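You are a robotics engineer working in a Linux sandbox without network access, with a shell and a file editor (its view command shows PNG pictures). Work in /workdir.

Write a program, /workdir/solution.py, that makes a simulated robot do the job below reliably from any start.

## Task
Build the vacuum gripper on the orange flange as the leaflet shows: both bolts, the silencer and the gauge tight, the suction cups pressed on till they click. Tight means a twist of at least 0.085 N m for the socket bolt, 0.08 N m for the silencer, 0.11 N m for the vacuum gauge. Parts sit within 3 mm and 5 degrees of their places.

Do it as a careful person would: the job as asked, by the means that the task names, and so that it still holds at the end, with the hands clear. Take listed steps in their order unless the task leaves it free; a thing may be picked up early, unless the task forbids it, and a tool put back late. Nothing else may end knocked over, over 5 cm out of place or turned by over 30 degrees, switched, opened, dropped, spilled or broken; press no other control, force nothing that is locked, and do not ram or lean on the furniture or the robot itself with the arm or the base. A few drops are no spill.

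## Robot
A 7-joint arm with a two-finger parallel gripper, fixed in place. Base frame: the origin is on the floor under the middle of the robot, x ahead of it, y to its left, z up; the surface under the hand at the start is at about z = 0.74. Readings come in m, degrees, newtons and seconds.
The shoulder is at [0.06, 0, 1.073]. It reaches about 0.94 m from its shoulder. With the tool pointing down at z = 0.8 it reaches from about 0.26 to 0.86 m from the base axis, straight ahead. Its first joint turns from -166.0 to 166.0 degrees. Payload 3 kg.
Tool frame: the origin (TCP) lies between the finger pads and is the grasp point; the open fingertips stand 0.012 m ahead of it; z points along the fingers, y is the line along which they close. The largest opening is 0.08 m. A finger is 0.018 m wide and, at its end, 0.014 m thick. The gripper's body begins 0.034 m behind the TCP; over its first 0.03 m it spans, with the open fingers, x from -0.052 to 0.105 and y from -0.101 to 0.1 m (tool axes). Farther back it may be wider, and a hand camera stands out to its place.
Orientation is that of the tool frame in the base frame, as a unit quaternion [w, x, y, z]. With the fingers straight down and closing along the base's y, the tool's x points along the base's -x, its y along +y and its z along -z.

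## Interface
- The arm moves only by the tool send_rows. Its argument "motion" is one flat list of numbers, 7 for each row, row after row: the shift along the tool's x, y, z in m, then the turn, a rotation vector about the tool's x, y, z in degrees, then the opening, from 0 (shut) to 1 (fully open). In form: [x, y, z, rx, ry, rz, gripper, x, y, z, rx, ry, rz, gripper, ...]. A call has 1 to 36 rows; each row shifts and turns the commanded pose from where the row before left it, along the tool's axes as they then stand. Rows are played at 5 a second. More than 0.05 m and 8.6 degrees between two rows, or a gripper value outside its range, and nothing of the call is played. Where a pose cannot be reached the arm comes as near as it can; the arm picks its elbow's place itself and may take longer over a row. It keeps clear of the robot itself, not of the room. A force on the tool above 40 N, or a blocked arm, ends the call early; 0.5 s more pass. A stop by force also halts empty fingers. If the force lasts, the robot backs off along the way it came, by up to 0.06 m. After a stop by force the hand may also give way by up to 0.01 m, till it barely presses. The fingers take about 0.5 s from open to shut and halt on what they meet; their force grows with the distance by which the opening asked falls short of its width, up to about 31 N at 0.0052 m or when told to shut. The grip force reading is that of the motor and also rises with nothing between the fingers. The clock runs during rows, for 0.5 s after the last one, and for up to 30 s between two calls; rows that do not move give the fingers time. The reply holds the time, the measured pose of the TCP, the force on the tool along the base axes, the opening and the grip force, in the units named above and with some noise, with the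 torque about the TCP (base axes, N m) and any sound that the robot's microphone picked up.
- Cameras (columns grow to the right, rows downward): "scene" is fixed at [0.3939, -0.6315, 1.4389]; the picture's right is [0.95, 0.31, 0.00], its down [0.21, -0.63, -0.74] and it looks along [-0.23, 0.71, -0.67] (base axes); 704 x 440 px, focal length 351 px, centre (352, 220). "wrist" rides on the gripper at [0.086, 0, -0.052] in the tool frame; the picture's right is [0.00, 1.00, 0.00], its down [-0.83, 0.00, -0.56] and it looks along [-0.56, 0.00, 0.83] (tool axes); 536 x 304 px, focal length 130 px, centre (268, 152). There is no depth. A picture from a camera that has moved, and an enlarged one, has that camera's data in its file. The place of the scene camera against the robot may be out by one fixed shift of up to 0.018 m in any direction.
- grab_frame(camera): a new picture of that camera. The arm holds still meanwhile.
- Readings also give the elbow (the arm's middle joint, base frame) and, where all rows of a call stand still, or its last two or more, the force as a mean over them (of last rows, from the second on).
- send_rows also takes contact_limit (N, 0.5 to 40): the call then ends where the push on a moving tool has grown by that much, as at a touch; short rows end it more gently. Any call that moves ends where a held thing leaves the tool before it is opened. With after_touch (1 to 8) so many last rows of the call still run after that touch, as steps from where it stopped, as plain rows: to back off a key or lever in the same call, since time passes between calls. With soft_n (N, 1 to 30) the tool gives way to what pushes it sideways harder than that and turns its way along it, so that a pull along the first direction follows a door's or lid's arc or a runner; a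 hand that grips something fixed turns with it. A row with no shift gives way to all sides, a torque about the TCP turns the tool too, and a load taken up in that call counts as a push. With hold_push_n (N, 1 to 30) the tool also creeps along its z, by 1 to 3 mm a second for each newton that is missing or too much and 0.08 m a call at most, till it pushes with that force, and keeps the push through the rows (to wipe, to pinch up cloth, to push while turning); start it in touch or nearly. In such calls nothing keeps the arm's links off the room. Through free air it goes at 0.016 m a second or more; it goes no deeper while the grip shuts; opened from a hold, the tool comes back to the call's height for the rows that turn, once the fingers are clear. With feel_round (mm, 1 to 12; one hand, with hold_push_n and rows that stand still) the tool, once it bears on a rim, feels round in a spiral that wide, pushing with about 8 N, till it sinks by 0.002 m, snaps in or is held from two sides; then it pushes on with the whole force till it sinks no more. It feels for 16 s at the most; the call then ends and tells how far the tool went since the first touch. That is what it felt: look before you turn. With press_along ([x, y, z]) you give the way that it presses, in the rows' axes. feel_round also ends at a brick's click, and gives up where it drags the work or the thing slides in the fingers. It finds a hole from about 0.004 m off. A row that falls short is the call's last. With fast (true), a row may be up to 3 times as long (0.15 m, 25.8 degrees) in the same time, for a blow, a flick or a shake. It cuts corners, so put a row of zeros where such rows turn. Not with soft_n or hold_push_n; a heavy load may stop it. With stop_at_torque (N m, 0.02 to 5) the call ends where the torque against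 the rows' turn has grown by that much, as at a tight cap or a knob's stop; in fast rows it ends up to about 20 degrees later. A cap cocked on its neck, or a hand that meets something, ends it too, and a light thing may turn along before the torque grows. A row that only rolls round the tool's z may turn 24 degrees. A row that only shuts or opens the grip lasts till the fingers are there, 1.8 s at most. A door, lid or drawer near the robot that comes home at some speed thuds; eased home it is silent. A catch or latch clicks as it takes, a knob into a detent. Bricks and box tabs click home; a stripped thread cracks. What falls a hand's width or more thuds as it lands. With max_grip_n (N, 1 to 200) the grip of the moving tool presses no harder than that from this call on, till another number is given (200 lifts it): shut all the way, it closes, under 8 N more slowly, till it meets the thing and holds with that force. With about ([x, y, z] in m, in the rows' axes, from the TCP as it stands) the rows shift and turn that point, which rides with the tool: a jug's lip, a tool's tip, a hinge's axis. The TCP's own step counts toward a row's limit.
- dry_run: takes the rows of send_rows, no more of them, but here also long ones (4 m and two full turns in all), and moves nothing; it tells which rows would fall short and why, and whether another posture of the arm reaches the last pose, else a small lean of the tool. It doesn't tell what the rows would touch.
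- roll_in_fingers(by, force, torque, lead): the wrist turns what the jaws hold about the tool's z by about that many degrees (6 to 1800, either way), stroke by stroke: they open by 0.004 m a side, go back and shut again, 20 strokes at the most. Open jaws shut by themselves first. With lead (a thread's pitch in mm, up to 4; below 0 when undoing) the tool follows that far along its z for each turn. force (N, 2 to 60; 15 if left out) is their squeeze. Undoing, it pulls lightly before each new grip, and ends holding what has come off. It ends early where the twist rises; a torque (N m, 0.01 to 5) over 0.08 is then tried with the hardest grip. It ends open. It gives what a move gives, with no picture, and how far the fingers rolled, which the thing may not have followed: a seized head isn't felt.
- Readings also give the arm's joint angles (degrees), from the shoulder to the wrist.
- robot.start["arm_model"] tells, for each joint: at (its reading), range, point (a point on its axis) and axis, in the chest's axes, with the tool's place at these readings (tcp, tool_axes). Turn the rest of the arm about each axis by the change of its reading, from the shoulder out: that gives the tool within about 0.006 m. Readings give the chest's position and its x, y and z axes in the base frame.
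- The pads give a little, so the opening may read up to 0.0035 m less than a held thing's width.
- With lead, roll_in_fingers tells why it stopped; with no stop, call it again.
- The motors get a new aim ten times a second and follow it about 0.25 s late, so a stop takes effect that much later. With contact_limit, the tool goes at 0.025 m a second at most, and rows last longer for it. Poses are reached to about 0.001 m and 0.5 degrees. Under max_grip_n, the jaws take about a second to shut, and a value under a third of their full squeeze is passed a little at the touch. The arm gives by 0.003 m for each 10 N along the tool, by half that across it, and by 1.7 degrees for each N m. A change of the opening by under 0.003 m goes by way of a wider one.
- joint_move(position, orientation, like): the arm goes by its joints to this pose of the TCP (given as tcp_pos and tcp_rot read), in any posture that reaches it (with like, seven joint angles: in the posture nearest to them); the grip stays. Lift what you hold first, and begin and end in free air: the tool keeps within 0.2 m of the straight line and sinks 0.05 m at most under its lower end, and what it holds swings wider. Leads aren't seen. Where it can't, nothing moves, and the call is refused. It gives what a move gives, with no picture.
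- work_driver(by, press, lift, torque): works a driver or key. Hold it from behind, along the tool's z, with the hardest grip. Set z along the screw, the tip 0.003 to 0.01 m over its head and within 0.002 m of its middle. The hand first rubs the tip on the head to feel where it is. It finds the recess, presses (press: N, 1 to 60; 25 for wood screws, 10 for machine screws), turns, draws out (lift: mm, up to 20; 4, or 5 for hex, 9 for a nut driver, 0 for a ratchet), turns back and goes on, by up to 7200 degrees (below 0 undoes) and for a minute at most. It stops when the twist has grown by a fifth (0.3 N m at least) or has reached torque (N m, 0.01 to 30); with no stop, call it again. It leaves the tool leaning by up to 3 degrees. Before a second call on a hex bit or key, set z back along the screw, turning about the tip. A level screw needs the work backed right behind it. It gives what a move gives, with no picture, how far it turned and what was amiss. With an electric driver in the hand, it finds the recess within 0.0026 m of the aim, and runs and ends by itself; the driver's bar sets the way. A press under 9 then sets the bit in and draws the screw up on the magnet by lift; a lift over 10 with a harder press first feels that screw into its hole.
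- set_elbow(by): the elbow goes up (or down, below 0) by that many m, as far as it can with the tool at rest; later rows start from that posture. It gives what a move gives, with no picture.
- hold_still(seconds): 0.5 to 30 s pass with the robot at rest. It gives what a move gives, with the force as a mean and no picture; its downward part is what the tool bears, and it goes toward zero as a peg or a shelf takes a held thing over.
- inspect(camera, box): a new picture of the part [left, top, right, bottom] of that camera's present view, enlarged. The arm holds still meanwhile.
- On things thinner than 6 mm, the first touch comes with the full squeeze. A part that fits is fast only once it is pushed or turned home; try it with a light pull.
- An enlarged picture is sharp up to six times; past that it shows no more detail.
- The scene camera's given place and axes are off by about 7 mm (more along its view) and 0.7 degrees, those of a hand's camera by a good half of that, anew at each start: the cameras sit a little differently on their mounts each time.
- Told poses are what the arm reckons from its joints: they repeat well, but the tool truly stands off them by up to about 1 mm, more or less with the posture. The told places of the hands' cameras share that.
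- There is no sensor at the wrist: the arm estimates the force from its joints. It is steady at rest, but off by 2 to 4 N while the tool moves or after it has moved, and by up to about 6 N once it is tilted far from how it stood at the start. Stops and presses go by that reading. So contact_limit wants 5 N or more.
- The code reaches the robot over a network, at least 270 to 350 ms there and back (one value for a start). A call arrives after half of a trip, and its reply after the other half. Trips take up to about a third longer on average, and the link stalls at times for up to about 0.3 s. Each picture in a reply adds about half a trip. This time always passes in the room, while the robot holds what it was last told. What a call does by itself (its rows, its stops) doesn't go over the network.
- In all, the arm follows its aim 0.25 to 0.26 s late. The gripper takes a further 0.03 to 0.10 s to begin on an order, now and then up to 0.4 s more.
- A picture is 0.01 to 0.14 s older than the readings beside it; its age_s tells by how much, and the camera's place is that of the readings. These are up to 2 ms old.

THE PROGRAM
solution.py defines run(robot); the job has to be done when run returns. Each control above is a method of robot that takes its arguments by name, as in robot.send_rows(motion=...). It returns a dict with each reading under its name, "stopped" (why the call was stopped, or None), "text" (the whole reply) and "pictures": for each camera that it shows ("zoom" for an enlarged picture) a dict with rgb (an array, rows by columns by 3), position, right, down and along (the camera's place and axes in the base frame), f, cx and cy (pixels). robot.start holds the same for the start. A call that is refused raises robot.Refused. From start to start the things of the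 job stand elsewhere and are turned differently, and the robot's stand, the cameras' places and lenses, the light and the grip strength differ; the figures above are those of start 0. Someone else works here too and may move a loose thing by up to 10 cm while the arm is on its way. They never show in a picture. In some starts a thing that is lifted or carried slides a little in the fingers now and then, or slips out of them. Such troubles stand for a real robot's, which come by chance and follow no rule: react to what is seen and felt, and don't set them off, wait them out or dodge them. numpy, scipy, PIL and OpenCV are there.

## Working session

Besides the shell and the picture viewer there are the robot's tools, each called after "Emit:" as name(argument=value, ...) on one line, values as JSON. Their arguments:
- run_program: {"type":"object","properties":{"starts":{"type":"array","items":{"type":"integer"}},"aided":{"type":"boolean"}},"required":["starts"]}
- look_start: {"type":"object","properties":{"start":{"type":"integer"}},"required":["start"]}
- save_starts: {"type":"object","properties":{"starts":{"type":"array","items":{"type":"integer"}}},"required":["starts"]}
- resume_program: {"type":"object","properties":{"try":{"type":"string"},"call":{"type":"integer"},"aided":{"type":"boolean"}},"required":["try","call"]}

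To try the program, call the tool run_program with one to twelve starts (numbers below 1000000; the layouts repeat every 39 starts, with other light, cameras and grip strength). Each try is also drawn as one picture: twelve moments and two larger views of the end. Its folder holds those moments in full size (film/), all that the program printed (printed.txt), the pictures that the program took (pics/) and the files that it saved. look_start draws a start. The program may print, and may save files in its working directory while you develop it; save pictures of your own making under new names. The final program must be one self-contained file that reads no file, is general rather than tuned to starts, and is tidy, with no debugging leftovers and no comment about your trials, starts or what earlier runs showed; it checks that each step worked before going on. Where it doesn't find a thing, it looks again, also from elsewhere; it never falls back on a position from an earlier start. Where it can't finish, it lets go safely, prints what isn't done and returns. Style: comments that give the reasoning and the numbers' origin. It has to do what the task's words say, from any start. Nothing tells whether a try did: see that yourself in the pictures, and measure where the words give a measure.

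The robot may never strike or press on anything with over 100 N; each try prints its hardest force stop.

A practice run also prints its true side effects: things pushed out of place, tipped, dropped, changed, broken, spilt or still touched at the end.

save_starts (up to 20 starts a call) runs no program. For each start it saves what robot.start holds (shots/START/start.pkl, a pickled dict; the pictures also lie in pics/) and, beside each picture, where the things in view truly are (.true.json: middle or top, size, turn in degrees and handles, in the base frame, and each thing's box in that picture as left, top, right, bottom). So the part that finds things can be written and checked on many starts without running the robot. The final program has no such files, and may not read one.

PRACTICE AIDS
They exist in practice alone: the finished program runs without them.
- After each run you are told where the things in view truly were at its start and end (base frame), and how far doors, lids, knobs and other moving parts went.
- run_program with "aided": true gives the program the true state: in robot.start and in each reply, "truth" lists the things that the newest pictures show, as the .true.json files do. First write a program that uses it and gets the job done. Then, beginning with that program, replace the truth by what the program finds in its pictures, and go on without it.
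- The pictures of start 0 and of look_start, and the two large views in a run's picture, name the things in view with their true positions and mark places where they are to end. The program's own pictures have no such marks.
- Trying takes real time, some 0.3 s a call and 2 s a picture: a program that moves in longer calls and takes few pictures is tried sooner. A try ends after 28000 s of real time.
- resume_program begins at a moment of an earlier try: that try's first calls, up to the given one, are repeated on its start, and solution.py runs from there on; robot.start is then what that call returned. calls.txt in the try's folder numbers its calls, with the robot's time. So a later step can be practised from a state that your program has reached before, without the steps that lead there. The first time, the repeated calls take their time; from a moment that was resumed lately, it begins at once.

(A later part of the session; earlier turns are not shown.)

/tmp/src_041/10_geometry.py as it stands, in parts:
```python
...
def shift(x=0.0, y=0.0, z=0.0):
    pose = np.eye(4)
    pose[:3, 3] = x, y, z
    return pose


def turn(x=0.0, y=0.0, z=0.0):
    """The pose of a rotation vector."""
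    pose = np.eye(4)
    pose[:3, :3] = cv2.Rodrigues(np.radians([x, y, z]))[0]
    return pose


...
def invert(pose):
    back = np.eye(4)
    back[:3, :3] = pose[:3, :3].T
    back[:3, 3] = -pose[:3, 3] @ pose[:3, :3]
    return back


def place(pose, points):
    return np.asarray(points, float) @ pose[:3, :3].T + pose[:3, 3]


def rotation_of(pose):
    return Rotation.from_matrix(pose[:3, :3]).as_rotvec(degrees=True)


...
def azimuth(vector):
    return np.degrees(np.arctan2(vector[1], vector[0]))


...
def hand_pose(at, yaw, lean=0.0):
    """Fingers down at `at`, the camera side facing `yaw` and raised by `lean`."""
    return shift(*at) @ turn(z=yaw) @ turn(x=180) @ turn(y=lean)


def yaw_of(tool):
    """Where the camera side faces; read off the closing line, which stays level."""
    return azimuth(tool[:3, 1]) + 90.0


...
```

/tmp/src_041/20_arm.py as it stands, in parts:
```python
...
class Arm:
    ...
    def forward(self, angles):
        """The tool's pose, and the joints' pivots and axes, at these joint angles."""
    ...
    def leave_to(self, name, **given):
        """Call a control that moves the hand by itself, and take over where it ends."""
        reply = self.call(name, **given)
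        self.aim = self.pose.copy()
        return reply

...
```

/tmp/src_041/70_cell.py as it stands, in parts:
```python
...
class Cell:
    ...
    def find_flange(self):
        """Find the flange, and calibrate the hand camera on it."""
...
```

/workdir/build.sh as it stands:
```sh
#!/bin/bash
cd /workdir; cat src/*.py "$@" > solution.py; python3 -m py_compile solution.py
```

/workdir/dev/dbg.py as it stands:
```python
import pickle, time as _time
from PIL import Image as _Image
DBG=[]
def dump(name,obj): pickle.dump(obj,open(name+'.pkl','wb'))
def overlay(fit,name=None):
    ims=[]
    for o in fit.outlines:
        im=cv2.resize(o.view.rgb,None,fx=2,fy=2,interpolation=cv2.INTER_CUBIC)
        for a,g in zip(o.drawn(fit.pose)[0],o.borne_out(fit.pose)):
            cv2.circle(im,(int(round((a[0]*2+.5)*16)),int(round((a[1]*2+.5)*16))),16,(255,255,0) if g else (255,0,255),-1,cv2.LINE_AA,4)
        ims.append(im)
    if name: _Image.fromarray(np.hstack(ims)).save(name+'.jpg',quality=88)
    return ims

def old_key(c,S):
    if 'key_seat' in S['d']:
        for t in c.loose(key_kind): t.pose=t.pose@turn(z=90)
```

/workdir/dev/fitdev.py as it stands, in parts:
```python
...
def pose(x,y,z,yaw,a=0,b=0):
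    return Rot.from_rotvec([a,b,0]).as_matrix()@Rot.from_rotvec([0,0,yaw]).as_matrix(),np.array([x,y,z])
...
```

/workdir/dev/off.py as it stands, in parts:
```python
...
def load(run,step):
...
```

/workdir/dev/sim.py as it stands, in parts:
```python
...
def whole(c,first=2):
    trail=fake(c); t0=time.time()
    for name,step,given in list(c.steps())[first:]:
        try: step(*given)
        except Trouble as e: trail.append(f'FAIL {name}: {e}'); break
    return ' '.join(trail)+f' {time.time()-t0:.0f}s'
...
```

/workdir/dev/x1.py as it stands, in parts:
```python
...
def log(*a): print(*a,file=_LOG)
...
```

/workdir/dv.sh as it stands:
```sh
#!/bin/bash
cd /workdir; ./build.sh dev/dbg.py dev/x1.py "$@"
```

```bash
cd /workdir; cat runs/041_start122/log.txt | cut -c1-400; cat runs/041_start122/calls.txt | cut -c1-260; ls runs/041_start122 runs/041_start122/pics
```

```text
==== 0 finding the flange t=0 call=0 [ 60. -39.  61. 135.  36.  71. 100.]
  t=4.5 send_rows {} 
     tcp_pos: [0.0063, 0.5112, 1.017]; wrist_force: [-0.4, -2.1, -1.2]; moment: [0.11, -0.05, 0.05]; width: 0.08; grasp_force: 0.1; out of reach, approached as far as the arm can: row 8 (row 8: the arm would meet the robot's body; short by 0.024 m and 5.0 degrees)
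!! TROUBLE the arm did not get where it was sent (it is out of reach) ['run', 'work', 'attempt', 'find_flange']
> recover  t=4 call=2
  t=7.8 send_rows {} 
     tcp_pos: [0.006, 0.5113, 1.029]; wrist_force: [1.0, 1.0, -0.2]; moment: [-0.19, 0.18, 0.19]; width: 0.08; grasp_force: 0.0; out of reach, approached as far as the arm can: row 3 (row 3: the arm would meet the robot's body; short by 0.008 m and 0.0 degrees)
!! TROUBLE the arm did not get where it was sent (it is out of reach) ['work', 'attempt', 'recover', 'withdraw']
  t=8.8 send_rows {} 
     tcp_pos: [0.0059, 0.5112, 1.029]; wrist_force: [0.8, 1.0, -0.4]; moment: [-0.2, 0.16, 0.12]; width: 0.08; grasp_force: 0.1; out of reach, approached as far as the arm can: row 1 (row 1: the arm would meet the robot's body; short by 0.026 m and 0.0 degrees)
> recover  t=9 call=6
  t=12.1 send_rows {} 
     tcp_pos: [0.0062, 0.5113, 1.03]; wrist_force: [0.7, 1.8, 0.7]; moment: [-0.23, 0.14, 0.0]; width: 0.08; grasp_force: 0.1; out of reach, approached as far as the arm can: row 1 (row 1: the arm would meet the robot's body; short by 0.003 m and 0.0 degrees)
!! TROUBLE the arm did not get where it was sent (it is out of reach) ['work', 'attempt', 'recover', 'withdraw']
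  t=13.2 send_rows {} 
     tcp_pos: [0.0062, 0.5113, 1.0303]; wrist_force: [0.3, 1.2, 0.3]; moment: [-0.07, 0.06, 0.07]; width: 0.08; grasp_force: 0.0; out of reach, approached as far as the arm can: row 1 (row 1: the arm would meet the robot's body; short by 0.025 m and 0.0 degrees)
> recover  t=13 call=10
  t=16.4 send_rows {} 
     tcp_pos: [0.0062, 0.5113, 1.0303]; wrist_force: [1.0, 0.6, 0.5]; moment: [-0.03, 0.2, 0.04]; width: 0.08; grasp_force: 0.1; out of reach, approached as far as the arm can: row 1 (row 1: the arm would meet the robot's body; short by 0.004 m and 0.0 degrees)
!! TROUBLE the arm did not get where it was sent (it is out of reach) ['work', 'attempt', 'recover', 'withdraw']
  t=17.4 send_rows {} 
     tcp_pos: [0.0062, 0.5113, 1.0303]; wrist_force: [1.0, 0.5, 0.4]; moment: [-0.09, 0.18, 0.04]; width: 0.08; grasp_force: 0.1; out of reach, approached as far as the arm can: row 1 (row 1: the arm would meet the robot's body; short by 0.025 m and 0.0 degrees)
> recover  t=17 call=14
  t=20.6 send_rows {} 
     tcp_pos: [0.0062, 0.5113, 1.0303]; wrist_force: [0.9, 0.9, 1.2]; moment: [-0.13, 0.18, -0.08]; width: 0.08; grasp_force: 0.0; out of reach, approached as far as the arm can: row 1 (row 1: the arm would meet the robot's body; short by 0.004 m and 0.0 degrees)
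!! TROUBLE the arm did not get where it was sent (it is out of reach) ['work', 'attempt', 'recover', 'withdraw']
  t=21.7 send_rows {} 
     tcp_pos: [0.0062, 0.5113, 1.0303]; wrist_force: [1.0, 0.8, 1.0]; moment: [-0.08, 0.17, -0.07]; width: 0.08; grasp_force: 0.0; out of reach, approached as far as the arm can: row 1 (row 1: the arm would meet the robot's body; short by 0.025 m and 0.0 degrees)
> recover  t=22 call=18
  t=25.0 send_rows {} 
     tcp_pos: [0.0062, 0.5113, 1.0303]; wrist_force: [1.1, 1.2, 1.3]; moment: [-0.13, 0.07, 0.06]; width: 0.08; grasp_force: 0.1; out of reach, approached as far as the arm can: row 1 (row 1: the arm would meet the robot's body; short by 0.004 m and 0.0 degrees)
!! TROUBLE the arm did not get where it was sent (it is out of reach) ['work', 'attempt', 'recover', 'withdraw']
  t=26.1 send_rows {} 
     tcp_pos: [0.0062, 0.5113, 1.0303]; wrist_force: [1.5, 1.1, 1.2]; moment: [-0.17, 0.15, 0.12]; width: 0.08; grasp_force: 0.0; out of reach, approached as far as the arm can: row 1 (row 1: the arm would meet the robot's body; short by 0.025 m and 0.0 degrees)
  t=27.4 send_rows {} 
     tcp_pos: [0.0062, 0.5113, 1.0303]; wrist_force: [1.7, 0.8, 1.4]; moment: [-0.1, 0.22, 0.07]; width: 0.08; grasp_force: 0.1; out of reach, approached as far as the arm can: row 1 (row 1: the arm would meet the robot's body; short by 0.02 m and 0.0 degrees)
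END t= 27.4
1 0.2 s grab_frame
2 4.5 s send_rows
3 6.3 s hold_still
4 7.8 s send_rows
5 8.8 s send_rows
6 11.1 s hold_still
7 12.1 s send_rows
8 13.2 s send_rows
9 15.4 s hold_still
10 16.4 s send_rows
11 17.4 s send_rows
12 19.6 s hold_still
13 20.6 s send_rows
14 21.7 s send_rows
15 24.0 s hold_still
16 25.0 s send_rows
17 26.1 s send_rows
18 27.4 s send_rows
runs/041_start122:
calls.txt
film
film.png
log.txt
pics
printed.txt
solution.py
state00.pkl

runs/041_start122/pics:
000_scene.json
000_scene.png
000_wrist.json
000_wrist.png
001_wrist.json
001_wrist.png
```

View /workdir/runs/041_start122/film.png

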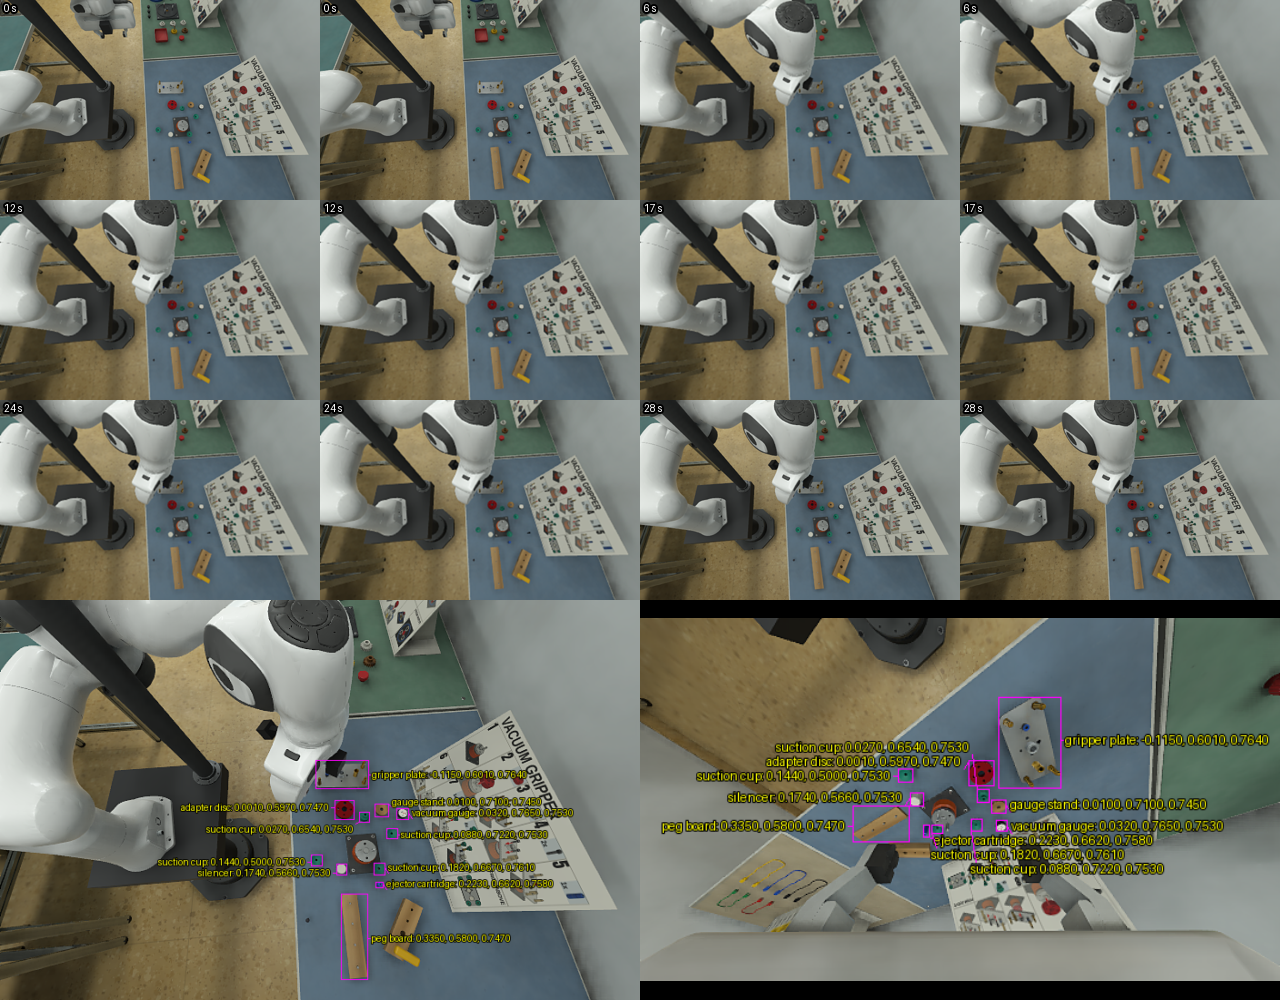

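```bash
cd /workdir && cat runs/041_start122/pics/000_scene.json; echo; ls runs | grep -E "start(5|44|83)$"; for d in runs/*_start5; do echo $d; head -1 $d/log.txt; cat $d/pics/000_scene.json | tr -d ' \n' | cut -c1-300; echo; done; ls shots | tr '\n' ' '; for d in runs/04[01]_*; do echo -n "$d "; head -1 $d/log.txt; done
```

```text
{"position": [0.2106, 0.5009, 1.432], "right": [0.0901, 0.9959, 0.0], "down": [0.9281, -0.0839, -0.3628], "along": [-0.3614, 0.0327, -0.9319], "f": 267.0, "cx": 352.0, "cy": 220.0, "age_s": 0.065}
009_start5
022_start5
026_start5
027_start5
029_start5
runs/009_start5
{"position":[0.0508,0.6452,1.4307],"right":[-0.9866,-0.1632,0.0],"down":[-0.1604,0.9696,-0.185],"along":[0.0302,-0.1825,-0.9827],"f":298.6,"cx":352.0,"cy":220.0,"age_s":0.09}

runs/022_start5
==== 0 finding the flange t=0 call=0
{"position":[0.0508,0.6452,1.4307],"right":[-0.9866,-0.1632,0.0],"down":[-0.1604,0.9696,-0.185],"along":[0.0302,-0.1825,-0.9827],"f":298.6,"cx":352.0,"cy":220.0,"age_s":0.09}

runs/026_start5
==== 0 finding the flange t=0 call=0 [ 72. -17.   0. 137.   0.  60.  73.]
{"position":[0.0508,0.6452,1.4307],"right":[-0.9866,-0.1632,0.0],"down":[-0.1604,0.9696,-0.185],"along":[0.0302,-0.1825,-0.9827],"f":298.6,"cx":352.0,"cy":220.0,"age_s":0.09}

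runs/027_start5
==== 0 finding the flange t=0 call=0 [ 72. -17.   0. 137.   0.  60.  73.]
{"position":[0.0508,0.6452,1.4307],"right":[-0.9866,-0.1632,0.0],"down":[-0.1604,0.9696,-0.185],"along":[0.0302,-0.1825,-0.9827],"f":298.6,"cx":352.0,"cy":220.0,"age_s":0.09}

runs/029_start5
==== 0 finding the flange t=0 call=0 [ 72. -17.   0. 137.   0.  60.  73.]
{"position":[0.0508,0.6452,1.4307],"right":[-0.9866,-0.1632,0.0],"down":[-0.1604,0.9696,-0.185],"along":[0.0302,-0.1825,-0.9827],"f":298.6,"cx":352.0,"cy":220.0,"age_s":0.09}

0 1 10 100 101 102 103 104 105 106 11 12 13 14 15 16 17 18 19 2 20 21 22 23 24 25 26 27 28 29 3 30 31 32 33 34 35 36 37 38 4 5 55 6 60 68 7 74 8 82 9 runs/040_start110 ==== 0 finding the flange t=0 call=0 [ 32.  -6.   0. 129.   0.  57.  32.]
runs/040_start111 ==== 0 finding the flange t=0 call=0 [ 38. -18.   0. 140.   0.  58.  38.]
runs/040_start112 ==== 0 finding the flange t=0 call=0 [ -0. -23.  -0. 137.  -0.  66.  -1.]
runs/040_start113 ==== 0 finding the flange t=0 call=0 [ 36.  -7.   0. 126.   0.  61.  36.]
runs/040_start114 ==== 0 finding the flange t=0 call=0 [ 78. -26.   2. 148.   1.  58.  79.]
runs/040_start115 ==== 0 finding the flange t=0 call=0 [ 70. -15.   0. 140.   0.  55.  70.]
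runs/040_start116 ==== 0 finding the flange t=0 call=0 [-15. -31.  -1. 158.  -1.  53. -16.]
runs/040_start117 ==== 0 finding the flange t=0 call=0 [ 56. -19.  -1. 134.  -0.  65.  55.]
runs/040_start118 ==== 0 finding the flange t=0 call=0 [ 11. -32.   0. 152.   0.  60.  11.]
runs/040_start119 ==== 0 finding the flange t=0 call=0 [ 91.  -1.   2. 123.   0.  58.  93.]
runs/040_start120 ==== 0 finding the flange t=0 call=0 [-70.  -5.  -3. 133.  -0.  52. -73.]
runs/040_start121 ==== 0 finding the flange t=0 call=0 [ 74. -26.   2. 152.   1.  54.  76.]
runs/041_start122 ==== 0 finding the flange t=0 call=0 [ 60. -39.  61. 135.  36.  71. 100.]
runs/041_start123 ==== 0 finding the flange t=0 call=0 [ 25. -30.   2. 144.   1.  66.  26.]
runs/041_start124 ==== 0 finding the flange t=0 call=0 [ 60. -12.   0. 136.   0.  57.  61.]
runs/041_start125 ==== 0 finding the flange t=0 call=0 [ 55. -18.  -3. 137.  -1.  61.  53.]
runs/041_start126 ==== 0 finding the flange t=0 call=0 [ 48. -12.   0. 132.   0.  60.  48.]
runs/041_start127 ==== 0 finding the flange t=0 call=0 [ 75. -19. -15. 132.  -5.  67.  63.]
runs/041_start128 ==== 0 finding the flange t=0 call=0 [ 16. -19.   0. 148.   0.  51.  16.]
runs/041_start129 ==== 0 finding the flange t=0 call=0 [ 76. -25.   7. 149.   3.  56.  80.]
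runs/041_start130 ==== 0 finding the flange t=0 call=0 [ 71.  -4.   0. 124.   0.  60.  71.]
runs/041_start131 ==== 0 finding the flange t=0 call=0 [ 74. -22.   1. 139.   0.  63.  74.]
runs/041_start132 ==== 0 finding the flange t=0 call=0 [ 54.  -1.   0. 128.   0.  53.  54.]
runs/041_start133 ==== 0 finding the flange t=0 call=0 [ 28. -12.   0. 135.   0.  57.  28.]head: cannot open 'runs/009_start5/log.txt' for reading: No such file or directory
```

View /workdir/runs/041_start122/pics/000_scene.png

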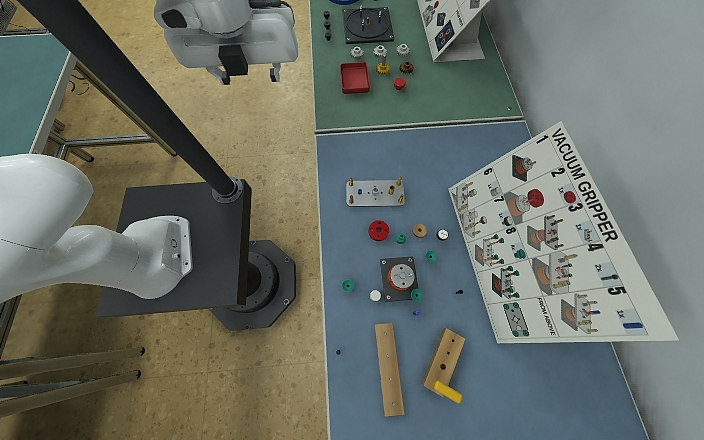

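```bash
cd /workdir && python3 - <<'EOF'
import glob,json,re
from PIL import Image,ImageDraw
seen={}
for d in sorted(glob.glob('runs/0[34]*_start*')):
    n=int(d.split('start')[1])
    try: j=json.load(open(d+'/pics/000_scene.json'))
    except: continue
    try: l=open(d+'/log.txt').readline().strip()
    except: l=''
    if 'finding the flange t=0' in l: seen[n]=(d,j['position'],l.split('call=0')[1])
for n in sorted(seen): print(n,n%39,seen[n][1],seen[n][2])
ns=[n for n in sorted(seen) if n>=110][:24]
W=Image.new('RGB',(352*4,220*6))
for i,n in enumerate(ns):
    im=Image.open(seen[n][0]+'/pics/000_scene.png').resize((352,220)); ImageDraw.Draw(im).text((3,3),str(n),fill='yellow'); W.paste(im,(352*(i%4),220*(i//4)))
W.save('/tmp/a.png')
EOF
grep -l "robot's body" runs/*/log.txt | tr '\n' ' '
```

```text
0 0 [0.3939, -0.6315, 1.4389]  [ 59.  -7.   0. 136.  -0.  51.  60.]
2 2 [0.2107, -0.6271, 1.4477]  [ 53.  -1.   0. 128.   0.  53.  54.]
18 18 [0.2327, 0.4977, 1.4337]  [ 10. -22.   1. 139.   0.  62.  11.]
20 20 [0.2105, -0.4783, 1.4452]  [ 51. -15.   0. 135.   0.  60.  51.]
21 21 [0.0745, 0.4967, 1.2879]  [ 23. -18. -48. 141. -17.  53. -13.]
22 22 [0.2167, 0.6452, 1.2709]  [ 72. -29.  16. 155.  10.  54.  81.]
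23 23 [0.2329, 0.6419, 1.2751]  [ 58. -19.   1. 145.   0.  54.  58.]
24 24 [0.2269, 0.6366, 1.435]  [ 63. -23.   1. 144.   0.  59.  64.]
25 25 [0.3956, 0.4959, 1.4309]  [ 60. -23.  35. 146.  16.  55.  84.]
26 26 [0.4122, -0.4864, 1.4378]  [ 36. -20.   1. 136.   0.  64.  37.]
28 28 [0.397, 0.6394, 1.4327]  [ 75. -34.   1. 147.   1.  66.  76.]
29 29 [0.0439, -0.4835, 1.4371]  [ 38. -15.   0. 144.   0.  51.  39.]
30 30 [0.057, 0.6365, 1.2751]  [ 60.  -9.   1. 122.   0.  67.  60.]
31 31 [0.2254, -0.6261, 1.2874]  [-20. -28.  -2. 155.  -1.  54. -20.]
32 32 [0.4106, -0.6377, 1.2759]  [-53. -23.  -0. 152.  -0.  51. -53.]
33 33 [0.4123, -0.6324, 1.4416]  [  1. -28.   0. 155.   0.  53.   1.]
34 34 [0.382, -0.6319, 1.4506]  [ 22. -29.   2. 142.   0.  68.  23.]
35 35 [0.3946, 0.4904, 1.4327]  [ 75. -26.   8. 148.   4.  58.  81.]
36 36 [0.3894, 0.6402, 1.2746]  [ 68. -10.   1. 131.   0.  59.  69.]
37 37 [0.0637, 0.6378, 1.2777]  [ 10. -22.   1. 139.   0.  63.  10.]
38 38 [0.0658, 0.6388, 1.4388]  [ -5. -14.  -1. 128.  -0.  67.  -6.]
40 1 [0.0548, 0.6357, 1.435]  [ 68. -32.   1. 144.   0.  67.  68.]
43 4 [0.2183, 0.6375, 1.4335]  [  7. -19.   0. 145.   0.  54.   8.]
45 6 [0.2236, 0.4779, 1.2831]  [ -0. -13.  -1. 140.  -0.  53.  -1.]
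46 7 [0.2233, 0.6397, 1.4326]  [ 34. -16.   0. 143.   0.  53.  34.]
47 8 [0.2201, 0.6403, 1.4321]  [ 25.  -5.   0. 134.   0.  51.  25.]
49 10 [0.3954, 0.6427, 1.4317]  [ 66. -17.   0. 138.   0.  58.  66.]
50 11 [0.0659, 0.4904, 1.278]  [ 42. -18.   0. 140.   0.  57.  43.]
51 12 [0.0547, 0.6356, 1.2751]  [ 47.  -1.   0. 129.   0.  52.  47.]
52 13 [0.2229, 0.6357, 1.2747]  [ 59.  -5.   2. 118.   0.  67.  61.]
54 15 [0.0583, 0.6404, 1.4335]  [ 14. -31.   0. 156.   0.  54.  14.]
55 16 [0.0677, 0.6569, 1.2784]  [ 48.  -3.   1. 127.   0.  57.  49.]
56 17 [0.3929, 0.6371, 1.4348]  [ 13. -37.   2. 147.   1.  70.  14.]
57 18 [0.0572, 0.6348, 1.2764]  [ 23. -32.  -1. 152.  -1.  60.  22.]
58 19 [0.2239, -0.4808, 1.4391]  [ 54.  -3.   1. 125.   0.  58.  54.]
59 20 [0.4037, -0.4812, 1.4386]  [ 69. -34.   0. 149.   0.  64.  69.]
60 21 [0.2405, -0.4954, 1.4409]  [ 23. -22.   0. 136.   0.  66.  23.]
61 22 [0.4037, 0.646, 1.4308]  [ 78. -15.   0. 144.   0.  51.  78.]
62 23 [0.2285, -0.4808, 1.4409]  [ 73. -31.  14. 154.   9.  56.  81.]
63 24 [0.2202, 0.6341, 1.2757]  [ 74.  -7.   0. 121.   0.  66.  74.]
64 25 [0.4052, 0.642, 1.4321]  [ 26. -39.  -8. 155.  -6.  64.  22.]
65 26 [0.2148, -0.4805, 1.4398]  [ 66. -28.   1. 155.   1.  53.  66.]
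66 27 [0.0649, 0.6504, 1.4349]  [ 55. -19.  -0. 134.  -0.  65.  54.]
67 28 [0.059, 0.6511, 1.4319]  [ 84.  -1.   3. 128.   0.  52.  87.]
68 29 [0.2322, 0.4897, 1.4357]  [ -7. -12.  -2. 128.  -0.  64.  -9.]
69 30 [0.2351, -0.4871, 1.4394]  [ 56.  -2.   0. 126.   0.  56.  56.]
74 35 [0.2272, 0.6343, 1.2767]  [ 43. -19.   0. 137.   0.  62.  44.]
82 4 [0.2344, 0.5068, 1.4357]  [ 33. -20.   1. 134.   0.  66.  33.]
110 32 [0.054, -0.4819, 1.438]  [ 32.  -6.   0. 129.   0.  57.  32.]
111 33 [0.4095, -0.6341, 1.4379]  [ 38. -18.   0. 140.   0.  58.  38.]
112 34 [0.0623, -0.4844, 1.4393]  [ -0. -23.  -0. 137.  -0.  66.  -1.]
113 35 [0.067, 0.651, 1.4365]  [ 36.  -7.   0. 126.   0.  61.  36.]
114 36 [0.2166, 0.6383, 1.2733]  [ 78. -26.   2. 148.   1.  58.  79.]
115 37 [0.218, 0.6389, 1.2729]  [ 70. -15.   0. 140.   0.  55.  70.]
116 38 [0.0595, 0.6376, 1.4355]  [-15. -31.  -1. 158.  -1.  53. -16.]
117 0 [0.4044, -0.4803, 1.4398]  [ 56. -19.  -1. 134.  -0.  65.  55.]
118 1 [0.2385, 0.6426, 1.2794]  [ 11. -32.   0. 152.   0.  60.  11.]
119 2 [0.4039, -0.6316, 1.4382]  [ 91.  -1.   2. 123.   0.  58.  93.]
120 3 [0.2228, -0.6363, 1.2743]  [-70.  -5.  -3. 133.  -0.  52. -73.]
121 4 [0.3933, 0.6413, 1.4327]  [ 74. -26.   2. 152.   1.  54.  76.]
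122 5 [0.2106, 0.5009, 1.432]  [ 60. -39.  61. 135.  36.  71. 100.]
123 6 [0.0719, 0.6367, 1.291]  [ 25. -30.   2. 144.   1.  66.  26.]
124 7 [0.0543, 0.6386, 1.2732]  [ 60. -12.   0. 136.   0.  57.  61.]
125 8 [0.227, 0.644, 1.2719]  [ 55. -18.  -3. 137.  -1.  61.  53.]
126 9 [0.0694, 0.4895, 1.2823]  [ 48. -12.   0. 132.   0.  60.  48.]
127 10 [0.0578, 0.6338, 1.2774]  [ 75. -19. -15. 132.  -5.  67.  63.]
128 11 [0.3956, 0.4971, 1.4308]  [ 16. -19.   0. 148.   0.  51.  16.]
129 12 [0.2293, 0.5025, 1.4322]  [ 76. -25.   7. 149.   3.  56.  80.]
130 13 [0.3979, 0.6449, 1.4308]  [ 71.  -4.   0. 124.   0.  60.  71.]
131 14 [0.3955, 0.6363, 1.2746]  [ 74. -22.   1. 139.   0.  63.  74.]
132 15 [0.416, -0.4807, 1.2889]  [ 54.  -1.   0. 128.   0.  53.  54.]
133 16 [0.0553, 0.6389, 1.4334]  [ 28. -12.   0. 135.   0.  57.  28.]
runs/041_start122/log.txt 
```

View /tmp/a.png

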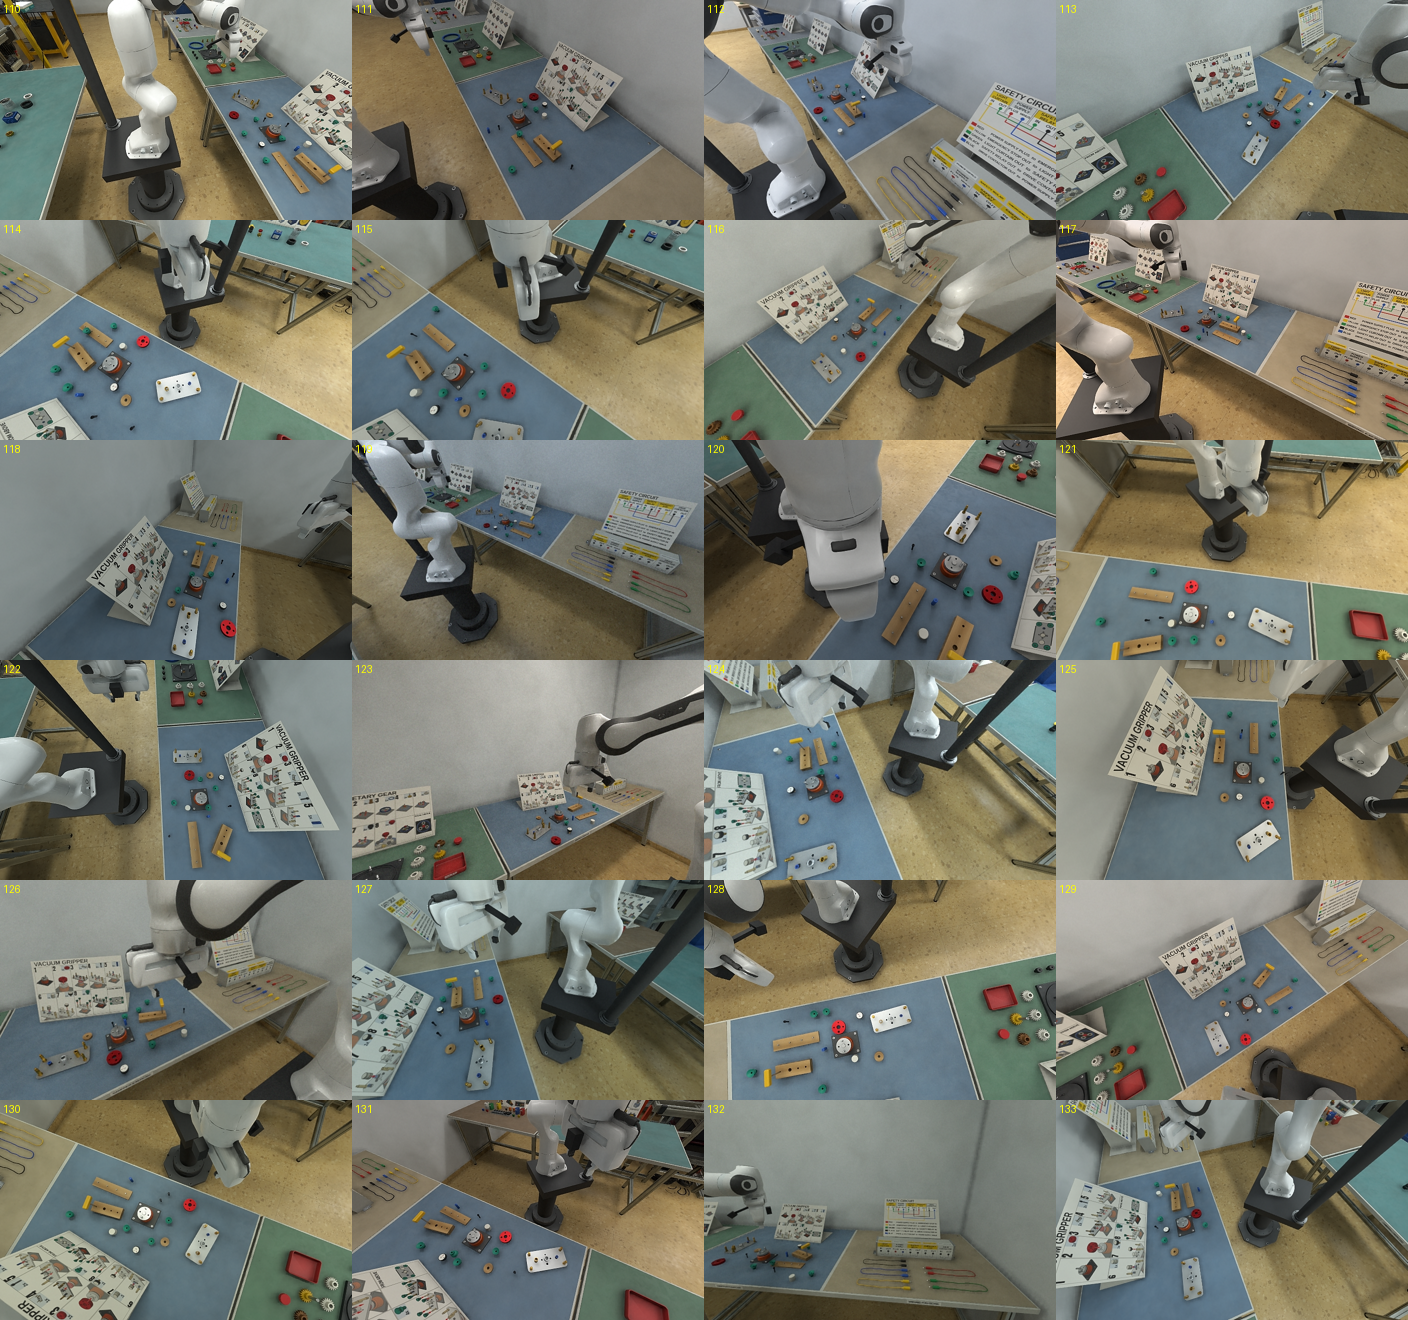

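```bash
cd /workdir && ls runs/041_start122/film; cat > dev/e_post.py <<'EOF'
def experiment(c):
    a=c.arm; r=a.robot
    def show(tag):
        q=np.array(a.reply['joint angles']); T,P,A=a.forward(q)
        print(tag,q.round(),'tcp',a.pose[:3,3].round(),'yaw',round(yaw_of(a.pose)),'elbow',a.reply['elbow']); print(P.round())
    show('start'); print(a.limits)
    try: c.find_flange()
    except Trouble as t: print(t)
    show('stuck')
    for nm,d in (('x+',(60,0,0)),('y+',(0,60,0)),('y-',(0,-60,0)),('z-',(0,0,-60)),('x-',(-60,0,0)),('z+',(0,0,60))):
        st=invert(a.pose)@shift(*d)@a.pose
        print(nm,r.dry_run(motion=[float(v) for v in (*st[:3,3]/1000,0,0,0,1)])['text'][:400])
    for by in (-.05,.05,.1):
        try:
            x=a.leave_to('set_elbow',by=by); print(by,x['text'][-300:]); show('elbow')
        except r.Refused as t: print(by,t)
EOF
./dv.sh dev/e_post.py
```

```text
00_0s.png
01_0s.png
02_6s.png
03_6s.png
04_12s.png
05_12s.png
06_17s.png
07_17s.png
08_24s.png
09_24s.png
10_28s.png
11_28s.png
```

Emit:
run_program(starts=[122])

```text
start 122: the program ran to its end; ended at 10 s after 11 calls; force stops 0; side effects: none; picture: runs/042_start122/film.png
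truly, at the start (base frame, m): adapter disc middle [0.001, 0.597, 0.747], turned 80.0 degrees; gripper plate middle [-0.115, 0.601, 0.764], turned 86.0 degrees; ejector cartridge middle [0.223, 0.662, 0.758], turned -48.0 degrees; silencer middle [0.174, 0.566, 0.753], turned -3.0 degrees; vacuum gauge middle [0.032, 0.765, 0.753], turned 114.0 degrees; suction cup middle [0.182, 0.667, 0.761], turned 176.0 degrees; suction cup middle [0.027, 0.654, 0.753], turned -77.0 degrees; suction cup middle [0.088, 0.722, 0.753], turned -155.0 degrees; suction cup middle [0.144, 0.5, 0.753], turned -46.0 degrees
truly, at the end (base frame, m): adapter disc middle [0.001, 0.597, 0.747], turned 80.0 degrees; gripper plate middle [-0.115, 0.601, 0.764], turned 86.0 degrees; ejector cartridge middle [0.223, 0.662, 0.758], turned -48.0 degrees; silencer middle [0.174, 0.566, 0.753], turned -3.0 degrees; vacuum gauge middle [0.032, 0.765, 0.753], turned 114.0 degrees; suction cup middle [0.182, 0.667, 0.761], turned 176.0 degrees; suction cup middle [0.027, 0.654, 0.753], turned -77.0 degrees; suction cup middle [0.088, 0.722, 0.753], turned -155.0 degrees; suction cup middle [0.144, 0.5, 0.753], turned -46.0 degrees; gauge stand middle [0.01, 0.71, 0.745], turned 0.0 degrees; peg board middle [0.335, 0.58, 0.747], turned 0.0 degrees; hex key middle [0.374, 0.68, 0.793], turned -34.0 degrees
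 60.   -0. 1073.]
 [  60.   -0. 1073.]
 [-250.   30. 1122.]
 [-239.  109. 1145.]
 [ -51.  445. 1224.]
 [ -51.  445. 1224.]
 [   7.  511. 1117.]]
x+ would fall short: row 1 (row 1: the arm would meet the robot's body; short by 0.06 m and 0.0 degrees; another posture of the arm reaches the last pose)
y+ would fall short: row 1 (row 1: the arm would meet the robot's body; short by 0.06 m and 0.0 degrees; another posture of the arm reaches the last pose)
y- would fall short: row 1 (row 1: the arm would meet the robot's body; short by 0.029 m and 0.0 degrees; another posture of the arm reaches the last pose)
z- every row is in reach
x- every row is in reach
z+ would fall short: row 1 (row 1: the arm would meet the robot's body; short by 0.059 m and 0.0 degrees; another posture of the arm reaches the last pose)
-0.05 .475, 0.88, 0.0]
wrist_force: [1.2, 1.0, 0.2]
moment: [-0.16, 0.19, 0.2]
width: 0.08
grasp_force: 0.1
joint angles: [-8.5, -90.3, 70.3, 122.7, 79.3, 106.6, -9.4]
elbow: [-0.2412, 0.1239, 1.0988]
chest position: [0.0001, -0.0001, 1.0731]
chest axes: [[1.0, 0.0, 0.0], [0.0, 1.0, 0.0], [0.0, 0.0, 1.0]]
elbow [ -8. -90.  70. 123.  79. 107.  -9.] tcp [   6.  511. 1017.] yaw 237 elbow [-0.2412, 0.1239, 1.0988]
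[[  60.   -0. 1073.]
 [  60.   -0. 1073.]
 [-252.   47. 1071.]
 [-241.  123. 1099.]
 [ -54.  446. 1224.]
 [ -54.  446. 1224.]
 [   6.  510. 1117.]]
0.05 0.474, 0.88, 0.0]
wrist_force: [1.2, 2.2, 0.9]
moment: [-0.3, 0.07, 0.26]
width: 0.08
grasp_force: 0.2
joint angles: [-5.7, -81.3, 73.7, 123.0, 73.7, 98.5, -7.8]
elbow: [-0.2401, 0.1088, 1.1432]
chest position: [0.0001, -0.0001, 1.0731]
chest axes: [[1.0, 0.0, 0.0], [0.0, 1.0, 0.0], [0.0, 0.0, 1.0]]
elbow [ -6. -81.  74. 123.  74.  98.  -8.] tcp [   6.  511. 1017.] yaw 237 elbow [-0.2401, 0.1088, 1.1432]
[[  60.   -0. 1073.]
 [  60.   -0. 1073.]
 [-251.   31. 1121.]
 [-239.  109. 1144.]
 [ -51.  445. 1224.]
 [ -51.  445. 1224.]
 [   7.  511. 1118.]]
0.1  [-0.26, 0.09, 0.3]
width: 0.08
grasp_force: 0.0
joint angles: [-5.6, -81.4, 73.7, 123.0, 73.8, 98.6, -7.8]
elbow: [-0.2401, 0.1088, 1.1432]
out of reach, approached as far as the arm can: row 1
chest position: [0.0001, -0.0001, 1.0731]
chest axes: [[1.0, 0.0, 0.0], [0.0, 1.0, 0.0], [0.0, 0.0, 1.0]]
elbow [ -6. -81.  74. 123.  74.  99.  -8.] tcp [   6.  511. 1017.] yaw 237 elbow [-0.2401, 0.1088, 1.1432]
[[  60.   -0. 1073.]
 [  60.   -0. 1073.]
 [-251.   30. 1120.]
 [-240.  109. 1143.]
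 [ -52.  444. 1224.]
 [ -52.  444. 1224.]
 [   6.  511. 1117.]]
```

```bash
cd /workdir && head -30 runs/042_start122/printed.txt
```

```text
start [ 60. -39.  61. 135.  36.  71. 100.] tcp [-221.  346. 1073.] yaw 180 elbow [-0.0869, -0.11, 1.3429]
[[  60.   -0. 1073.]
 [  60.   -0. 1073.]
 [ -40. -173. 1318.]
 [ -87. -110. 1343.]
 [-205.  259. 1280.]
 [-205.  259. 1280.]
 [-221.  346. 1173.]]
[[-164.  164.]
 [ -99.   99.]
 [-164.  164.]
 [   6.  174.]
 [-164.  164.]
 [ -33.  179.]
 [-209.  119.]]
the arm did not get where it was sent (it is out of reach)
stuck [ -6. -81.  74. 123.  74.  98.  -8.] tcp [   7.  511. 1017.] yaw 237 elbow [-0.2391, 0.109, 1.1451]
[[  60.   -0. 1073.]
 [  60.   -0. 1073.]
 [-250.   30. 1122.]
 [-239.  109. 1145.]
 [ -51.  445. 1224.]
 [ -51.  445. 1224.]
 [   7.  511. 1117.]]
x+ would fall short: row 1 (row 1: the arm would meet the robot's body; short by 0.06 m and 0.0 degrees; another posture of the arm reaches the last pose)
y+ would fall short: row 1 (row 1: the arm would meet the robot's body; short by 0.06 m and 0.0 degrees; another posture of the arm reaches the last pose)
y- would fall short: row 1 (row 1: the arm would meet the robot's body; short by 0.029 m and 0.0 degrees; another posture of the arm reaches the last pose)
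z- every row is in reach
x- every row is in reach
z+ would fall short: row 1 (row 1: the arm would meet the robot's body; short by 0.059 m and 0.0 degrees; another posture of the arm reaches the last pose)
```

View /workdir/runs/041_start122/film/02_6s.png

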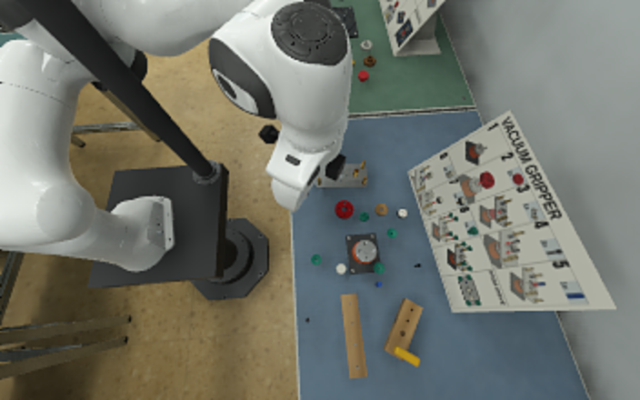

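```bash
cd /workdir && cat > dev/e_post.py <<'EOF'
def experiment(c):
    a=c.arm; r=a.robot
    def show(tag):
        q=np.array(a.reply['joint angles']); T,P,A=a.forward(q)
        print(tag,q.round(),'tcp',a.pose[:3,3].round(),'yaw',round(yaw_of(a.pose)),'elbow',a.reply['elbow'])
    def jm(az,rad,z,like=True):
        tool=hand_pose(a.shoulder*[1,1,0]+place(turn(z=az),(rad,0,z)),az+180)
        x,y,z_,w=Rotation.from_matrix(tool[:3,:3]).as_quat().tolist()
        try:
            a.leave_to('joint_move',position=(tool[:3,3]/1000).tolist(),orientation=[w,x,y,z_],**(dict(like=[float(az),0.,0.,120.,0.,60.,0.]) if like else {})); show(f'jm {az} {rad} {z}'); return True
        except r.Refused as t: print(az,rad,z,t)
    show('start')
    for g in ((90,500,1073),(100,450,1150),(70,500,1100),(60,500,1250),(30,500,1200)):
        if jm(*g): break
    shot_=c.camera.whole()
EOF
./dv.sh dev/e_post.py
```

```text
(no output)
```

Emit:
run_program(starts=[122])

```text
start 122: the program ran to its end; ended at 2 s after 6 calls; force stops 0; side effects: none; picture: runs/043_start122/film.png
truly, at the start (base frame, m): adapter disc middle [0.001, 0.597, 0.747], turned 80.0 degrees; gripper plate middle [-0.115, 0.601, 0.764], turned 86.0 degrees; ejector cartridge middle [0.223, 0.662, 0.758], turned -48.0 degrees; silencer middle [0.174, 0.566, 0.753], turned -3.0 degrees; vacuum gauge middle [0.032, 0.765, 0.753], turned 114.0 degrees; suction cup middle [0.182, 0.667, 0.761], turned 176.0 degrees; suction cup middle [0.027, 0.654, 0.753], turned -77.0 degrees; suction cup middle [0.088, 0.722, 0.753], turned -155.0 degrees; suction cup middle [0.144, 0.5, 0.753], turned -46.0 degrees
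truly, at the end (base frame, m): adapter disc middle [0.001, 0.597, 0.747], turned 80.0 degrees; gripper plate middle [-0.115, 0.601, 0.764], turned 86.0 degrees; ejector cartridge middle [0.223, 0.662, 0.758], turned -48.0 degrees; silencer middle [0.174, 0.566, 0.753], turned -3.0 degrees; vacuum gauge middle [0.032, 0.765, 0.753], turned 114.0 degrees; suction cup middle [0.182, 0.667, 0.761], turned 176.0 degrees; suction cup middle [0.027, 0.654, 0.753], turned -77.0 degrees; suction cup middle [0.088, 0.722, 0.753], turned -155.0 degrees; suction cup middle [0.144, 0.5, 0.753], turned -46.0 degrees
start [ 60. -39.  61. 135.  36.  71. 100.] tcp [-221.  346. 1073.] yaw 180 elbow [-0.0869, -0.11, 1.3429]
90 500 1073 it found no way there; nothing moved
100 450 1150 it found no way there; nothing moved
70 500 1100 it found no way there; nothing moved
60 500 1250 it found no way there; nothing moved
30 500 1200 it found no way there; nothing moved
```

Emit:
save_starts(starts=[1019,1058,1097,1136,1175,1214,1253,1292,1331,1370,1409,1448,1487,1526,1565,1604,1643,1682,1721,1760])

```text
shots/1019: start.pkl, pics/000_scene.true.json, pics/000_wrist.true.json
shots/1058: start.pkl, pics/000_scene.true.json, pics/000_wrist.true.json
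shots/1097: start.pkl, pics/000_scene.true.json, pics/000_wrist.true.json
shots/1136: start.pkl, pics/000_scene.true.json, pics/000_wrist.true.json
shots/1175: start.pkl, pics/000_scene.true.json, pics/000_wrist.true.json
shots/1214: start.pkl, pics/000_scene.true.json, pics/000_wrist.true.json
shots/1253: start.pkl, pics/000_scene.true.json, pics/000_wrist.true.json
shots/1292: start.pkl, pics/000_scene.true.json, pics/000_wrist.true.json
shots/1331: start.pkl, pics/000_scene.true.json, pics/000_wrist.true.json
shots/1370: start.pkl, pics/000_scene.true.json, pics/000_wrist.true.json
shots/1409: start.pkl, pics/000_scene.true.json, pics/000_wrist.true.json
shots/1448: start.pkl, pics/000_scene.true.json, pics/000_wrist.true.json
shots/1487: start.pkl, pics/000_scene.true.json, pics/000_wrist.true.json
shots/1526: start.pkl, pics/000_scene.true.json, pics/000_wrist.true.json
shots/1565: start.pkl, pics/000_scene.true.json, pics/000_wrist.true.json
shots/1604: start.pkl, pics/000_scene.true.json, pics/000_wrist.true.json
shots/1643: start.pkl, pics/000_scene.true.json, pics/000_wrist.true.json
shots/1682: start.pkl, pics/000_scene.true.json, pics/000_wrist.true.json
shots/1721: start.pkl, pics/000_scene.true.json, pics/000_wrist.true.json
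shots/1760: start.pkl, pics/000_scene.true.json, pics/000_wrist.true.json
```

```bash
cd /workdir && cat > dev/starts.py <<'EOF'
import glob,pickle,numpy as np,sys
np.set_printoptions(suppress=True,linewidth=200)
rows=[]
for d in glob.glob('/workdir/shots/*'):
    n=int(d.split('/')[-1]); s=pickle.load(open(d+'/start.pkl','rb'))
    p=np.array(s['tcp_pos'])*1000; c=np.array(s['chest position'])*1000; q=np.array(s['joint angles'])
    az=np.degrees(np.arctan2(p[1]-c[1],p[0]-c[0]-60)); rad=np.hypot(p[1]-c[1],p[0]-c[0]-60)
    rows.append((az,n,n%39,rad,p[2],q,c))
lo=float(sys.argv[1]) if len(sys.argv)>1 else 85
for az,n,l,rad,z,q,c in sorted(rows,key=lambda r:r[0]):
    if abs(az)>lo or abs(q[2])>20: print(f'{n:5d} L{l:2d} az {az:.0f} r {rad:.0f} z {z:.0f}',q.round(),c.round())
print(len(rows))
EOF
python3 dev/starts.py
```

```text
   21 L21 az -26 r 452 z 1016 [ 23. -18. -48. 141. -17.  53. -13.] [   0.   -0. 1073.]
   22 L22 az 88 r 368 z 1018 [ 72. -29.  16. 155.  10.  54.  81.] [   0.   -0. 1073.]
 1370 L 5 az 89 r 490 z 1085 [ 64. -11.  24. 128.   5.  62.  85.] [   0.    0. 1073.]
 1448 L 5 az 89 r 466 z 1108 [ 63. -17.  24. 130.   8.  66.  83.] [   0.    0. 1073.]
   25 L25 az 96 r 418 z 1025 [ 60. -23.  35. 146.  16.  55.  84.] [   0.   -0. 1073.]
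 1136 L 5 az 105 r 497 z 1116 [ 46. -19.  54. 123.  16.  69.  93.] [  -0.    0. 1073.]
 1760 L 5 az 109 r 469 z 1069 [ 73. -16.  35. 133.  10.  60. 101.] [   0.    0. 1073.]
 1565 L 5 az 128 r 444 z 1071 [ 57. -41.  61. 135.  37.  72.  98.] [  -0.   -0. 1073.]
 1058 L 5 az 132 r 448 z 1100 [ 64. -38.  57. 132.  33.  73. 105.] [  -0.    0. 1073.]
71
```

```bash
cd /workdir && cat > dev/e_post.py <<'EOF'
def experiment(c):
    a=c.arm; r=a.robot
    def show(tag):
        q=np.array(a.reply['joint angles']); T,P,A=a.forward(q)
        print(tag,q.round(),'tcp',a.pose[:3,3].round(),'yaw',round(yaw_of(a.pose)),'elbow',a.reply['elbow'],'wrist',P[5].round())
    def P(az,rad,z,yaw=None,lean=0): return hand_pose(a.shoulder*[1,1,0]+place(turn(z=az),(rad,0,z)),yaw_of(a.pose) if yaw is None else yaw,lean)
    def dry(tag,*goals):
        m=[];s=a.aim
        for g in goals:
            st=invert(s)@g; m+=[*st[:3,3]/1000,*rotation_of(st),1]; s=g
        print(tag,r.dry_run(motion=[float(v) for v in m])['text'][:300])
    show('start'); az=azimuth(a.pose[:3,3]-a.shoulder)
    for z in (1200,1300,1400,1500,1600):
        dry(f'up {z}',P(az,445,z),P(100,430,z),P(70,430,z),P(70,450,1073))
    for z in (900,1073,1200,1300,1400):
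        for rad in (330,260,200):
            dry(f'in {rad} {z}',P(az,445,z),P(az-8,rad,z),P(90,rad,z),P(70,450,z),P(70,450,1073))
    for by in (.05,-.1):
        x=a.leave_to('set_elbow',by=by); print(by,x['stopped'],'out of reach' in x['text']); show('elbow')
    c.camera.whole()
EOF
./dv.sh dev/e_post.py; python3 - <<'EOF'
import json,glob,numpy as np
for n in range(39):
    for f in ('scene','wrist'):
        try: t=json.load(open(f'/workdir/shots/{n}/pics/000_{f}.true.json'))
        except Exception as e: continue
        if n==0 and f=='scene': print(str(t)[:300])
EOF
```

```text
{'time_s': 0.0, 'things': [{'name': 'adapter disc', 'centre': [0.29, 0.414, 0.747], 'size': [0.057, 0.057, 0.014], 'yaw': 4.0, 'tilt': 0, 'foot_top_z': [0.74, 0.754], 'box': [408, 168, 425, 181]}, {'name': 'gripper plate', 'centre': [0.203, 0.615, 0.764], 'size': [0.168, 0.082, 0.047], 'yaw': -175.0
```

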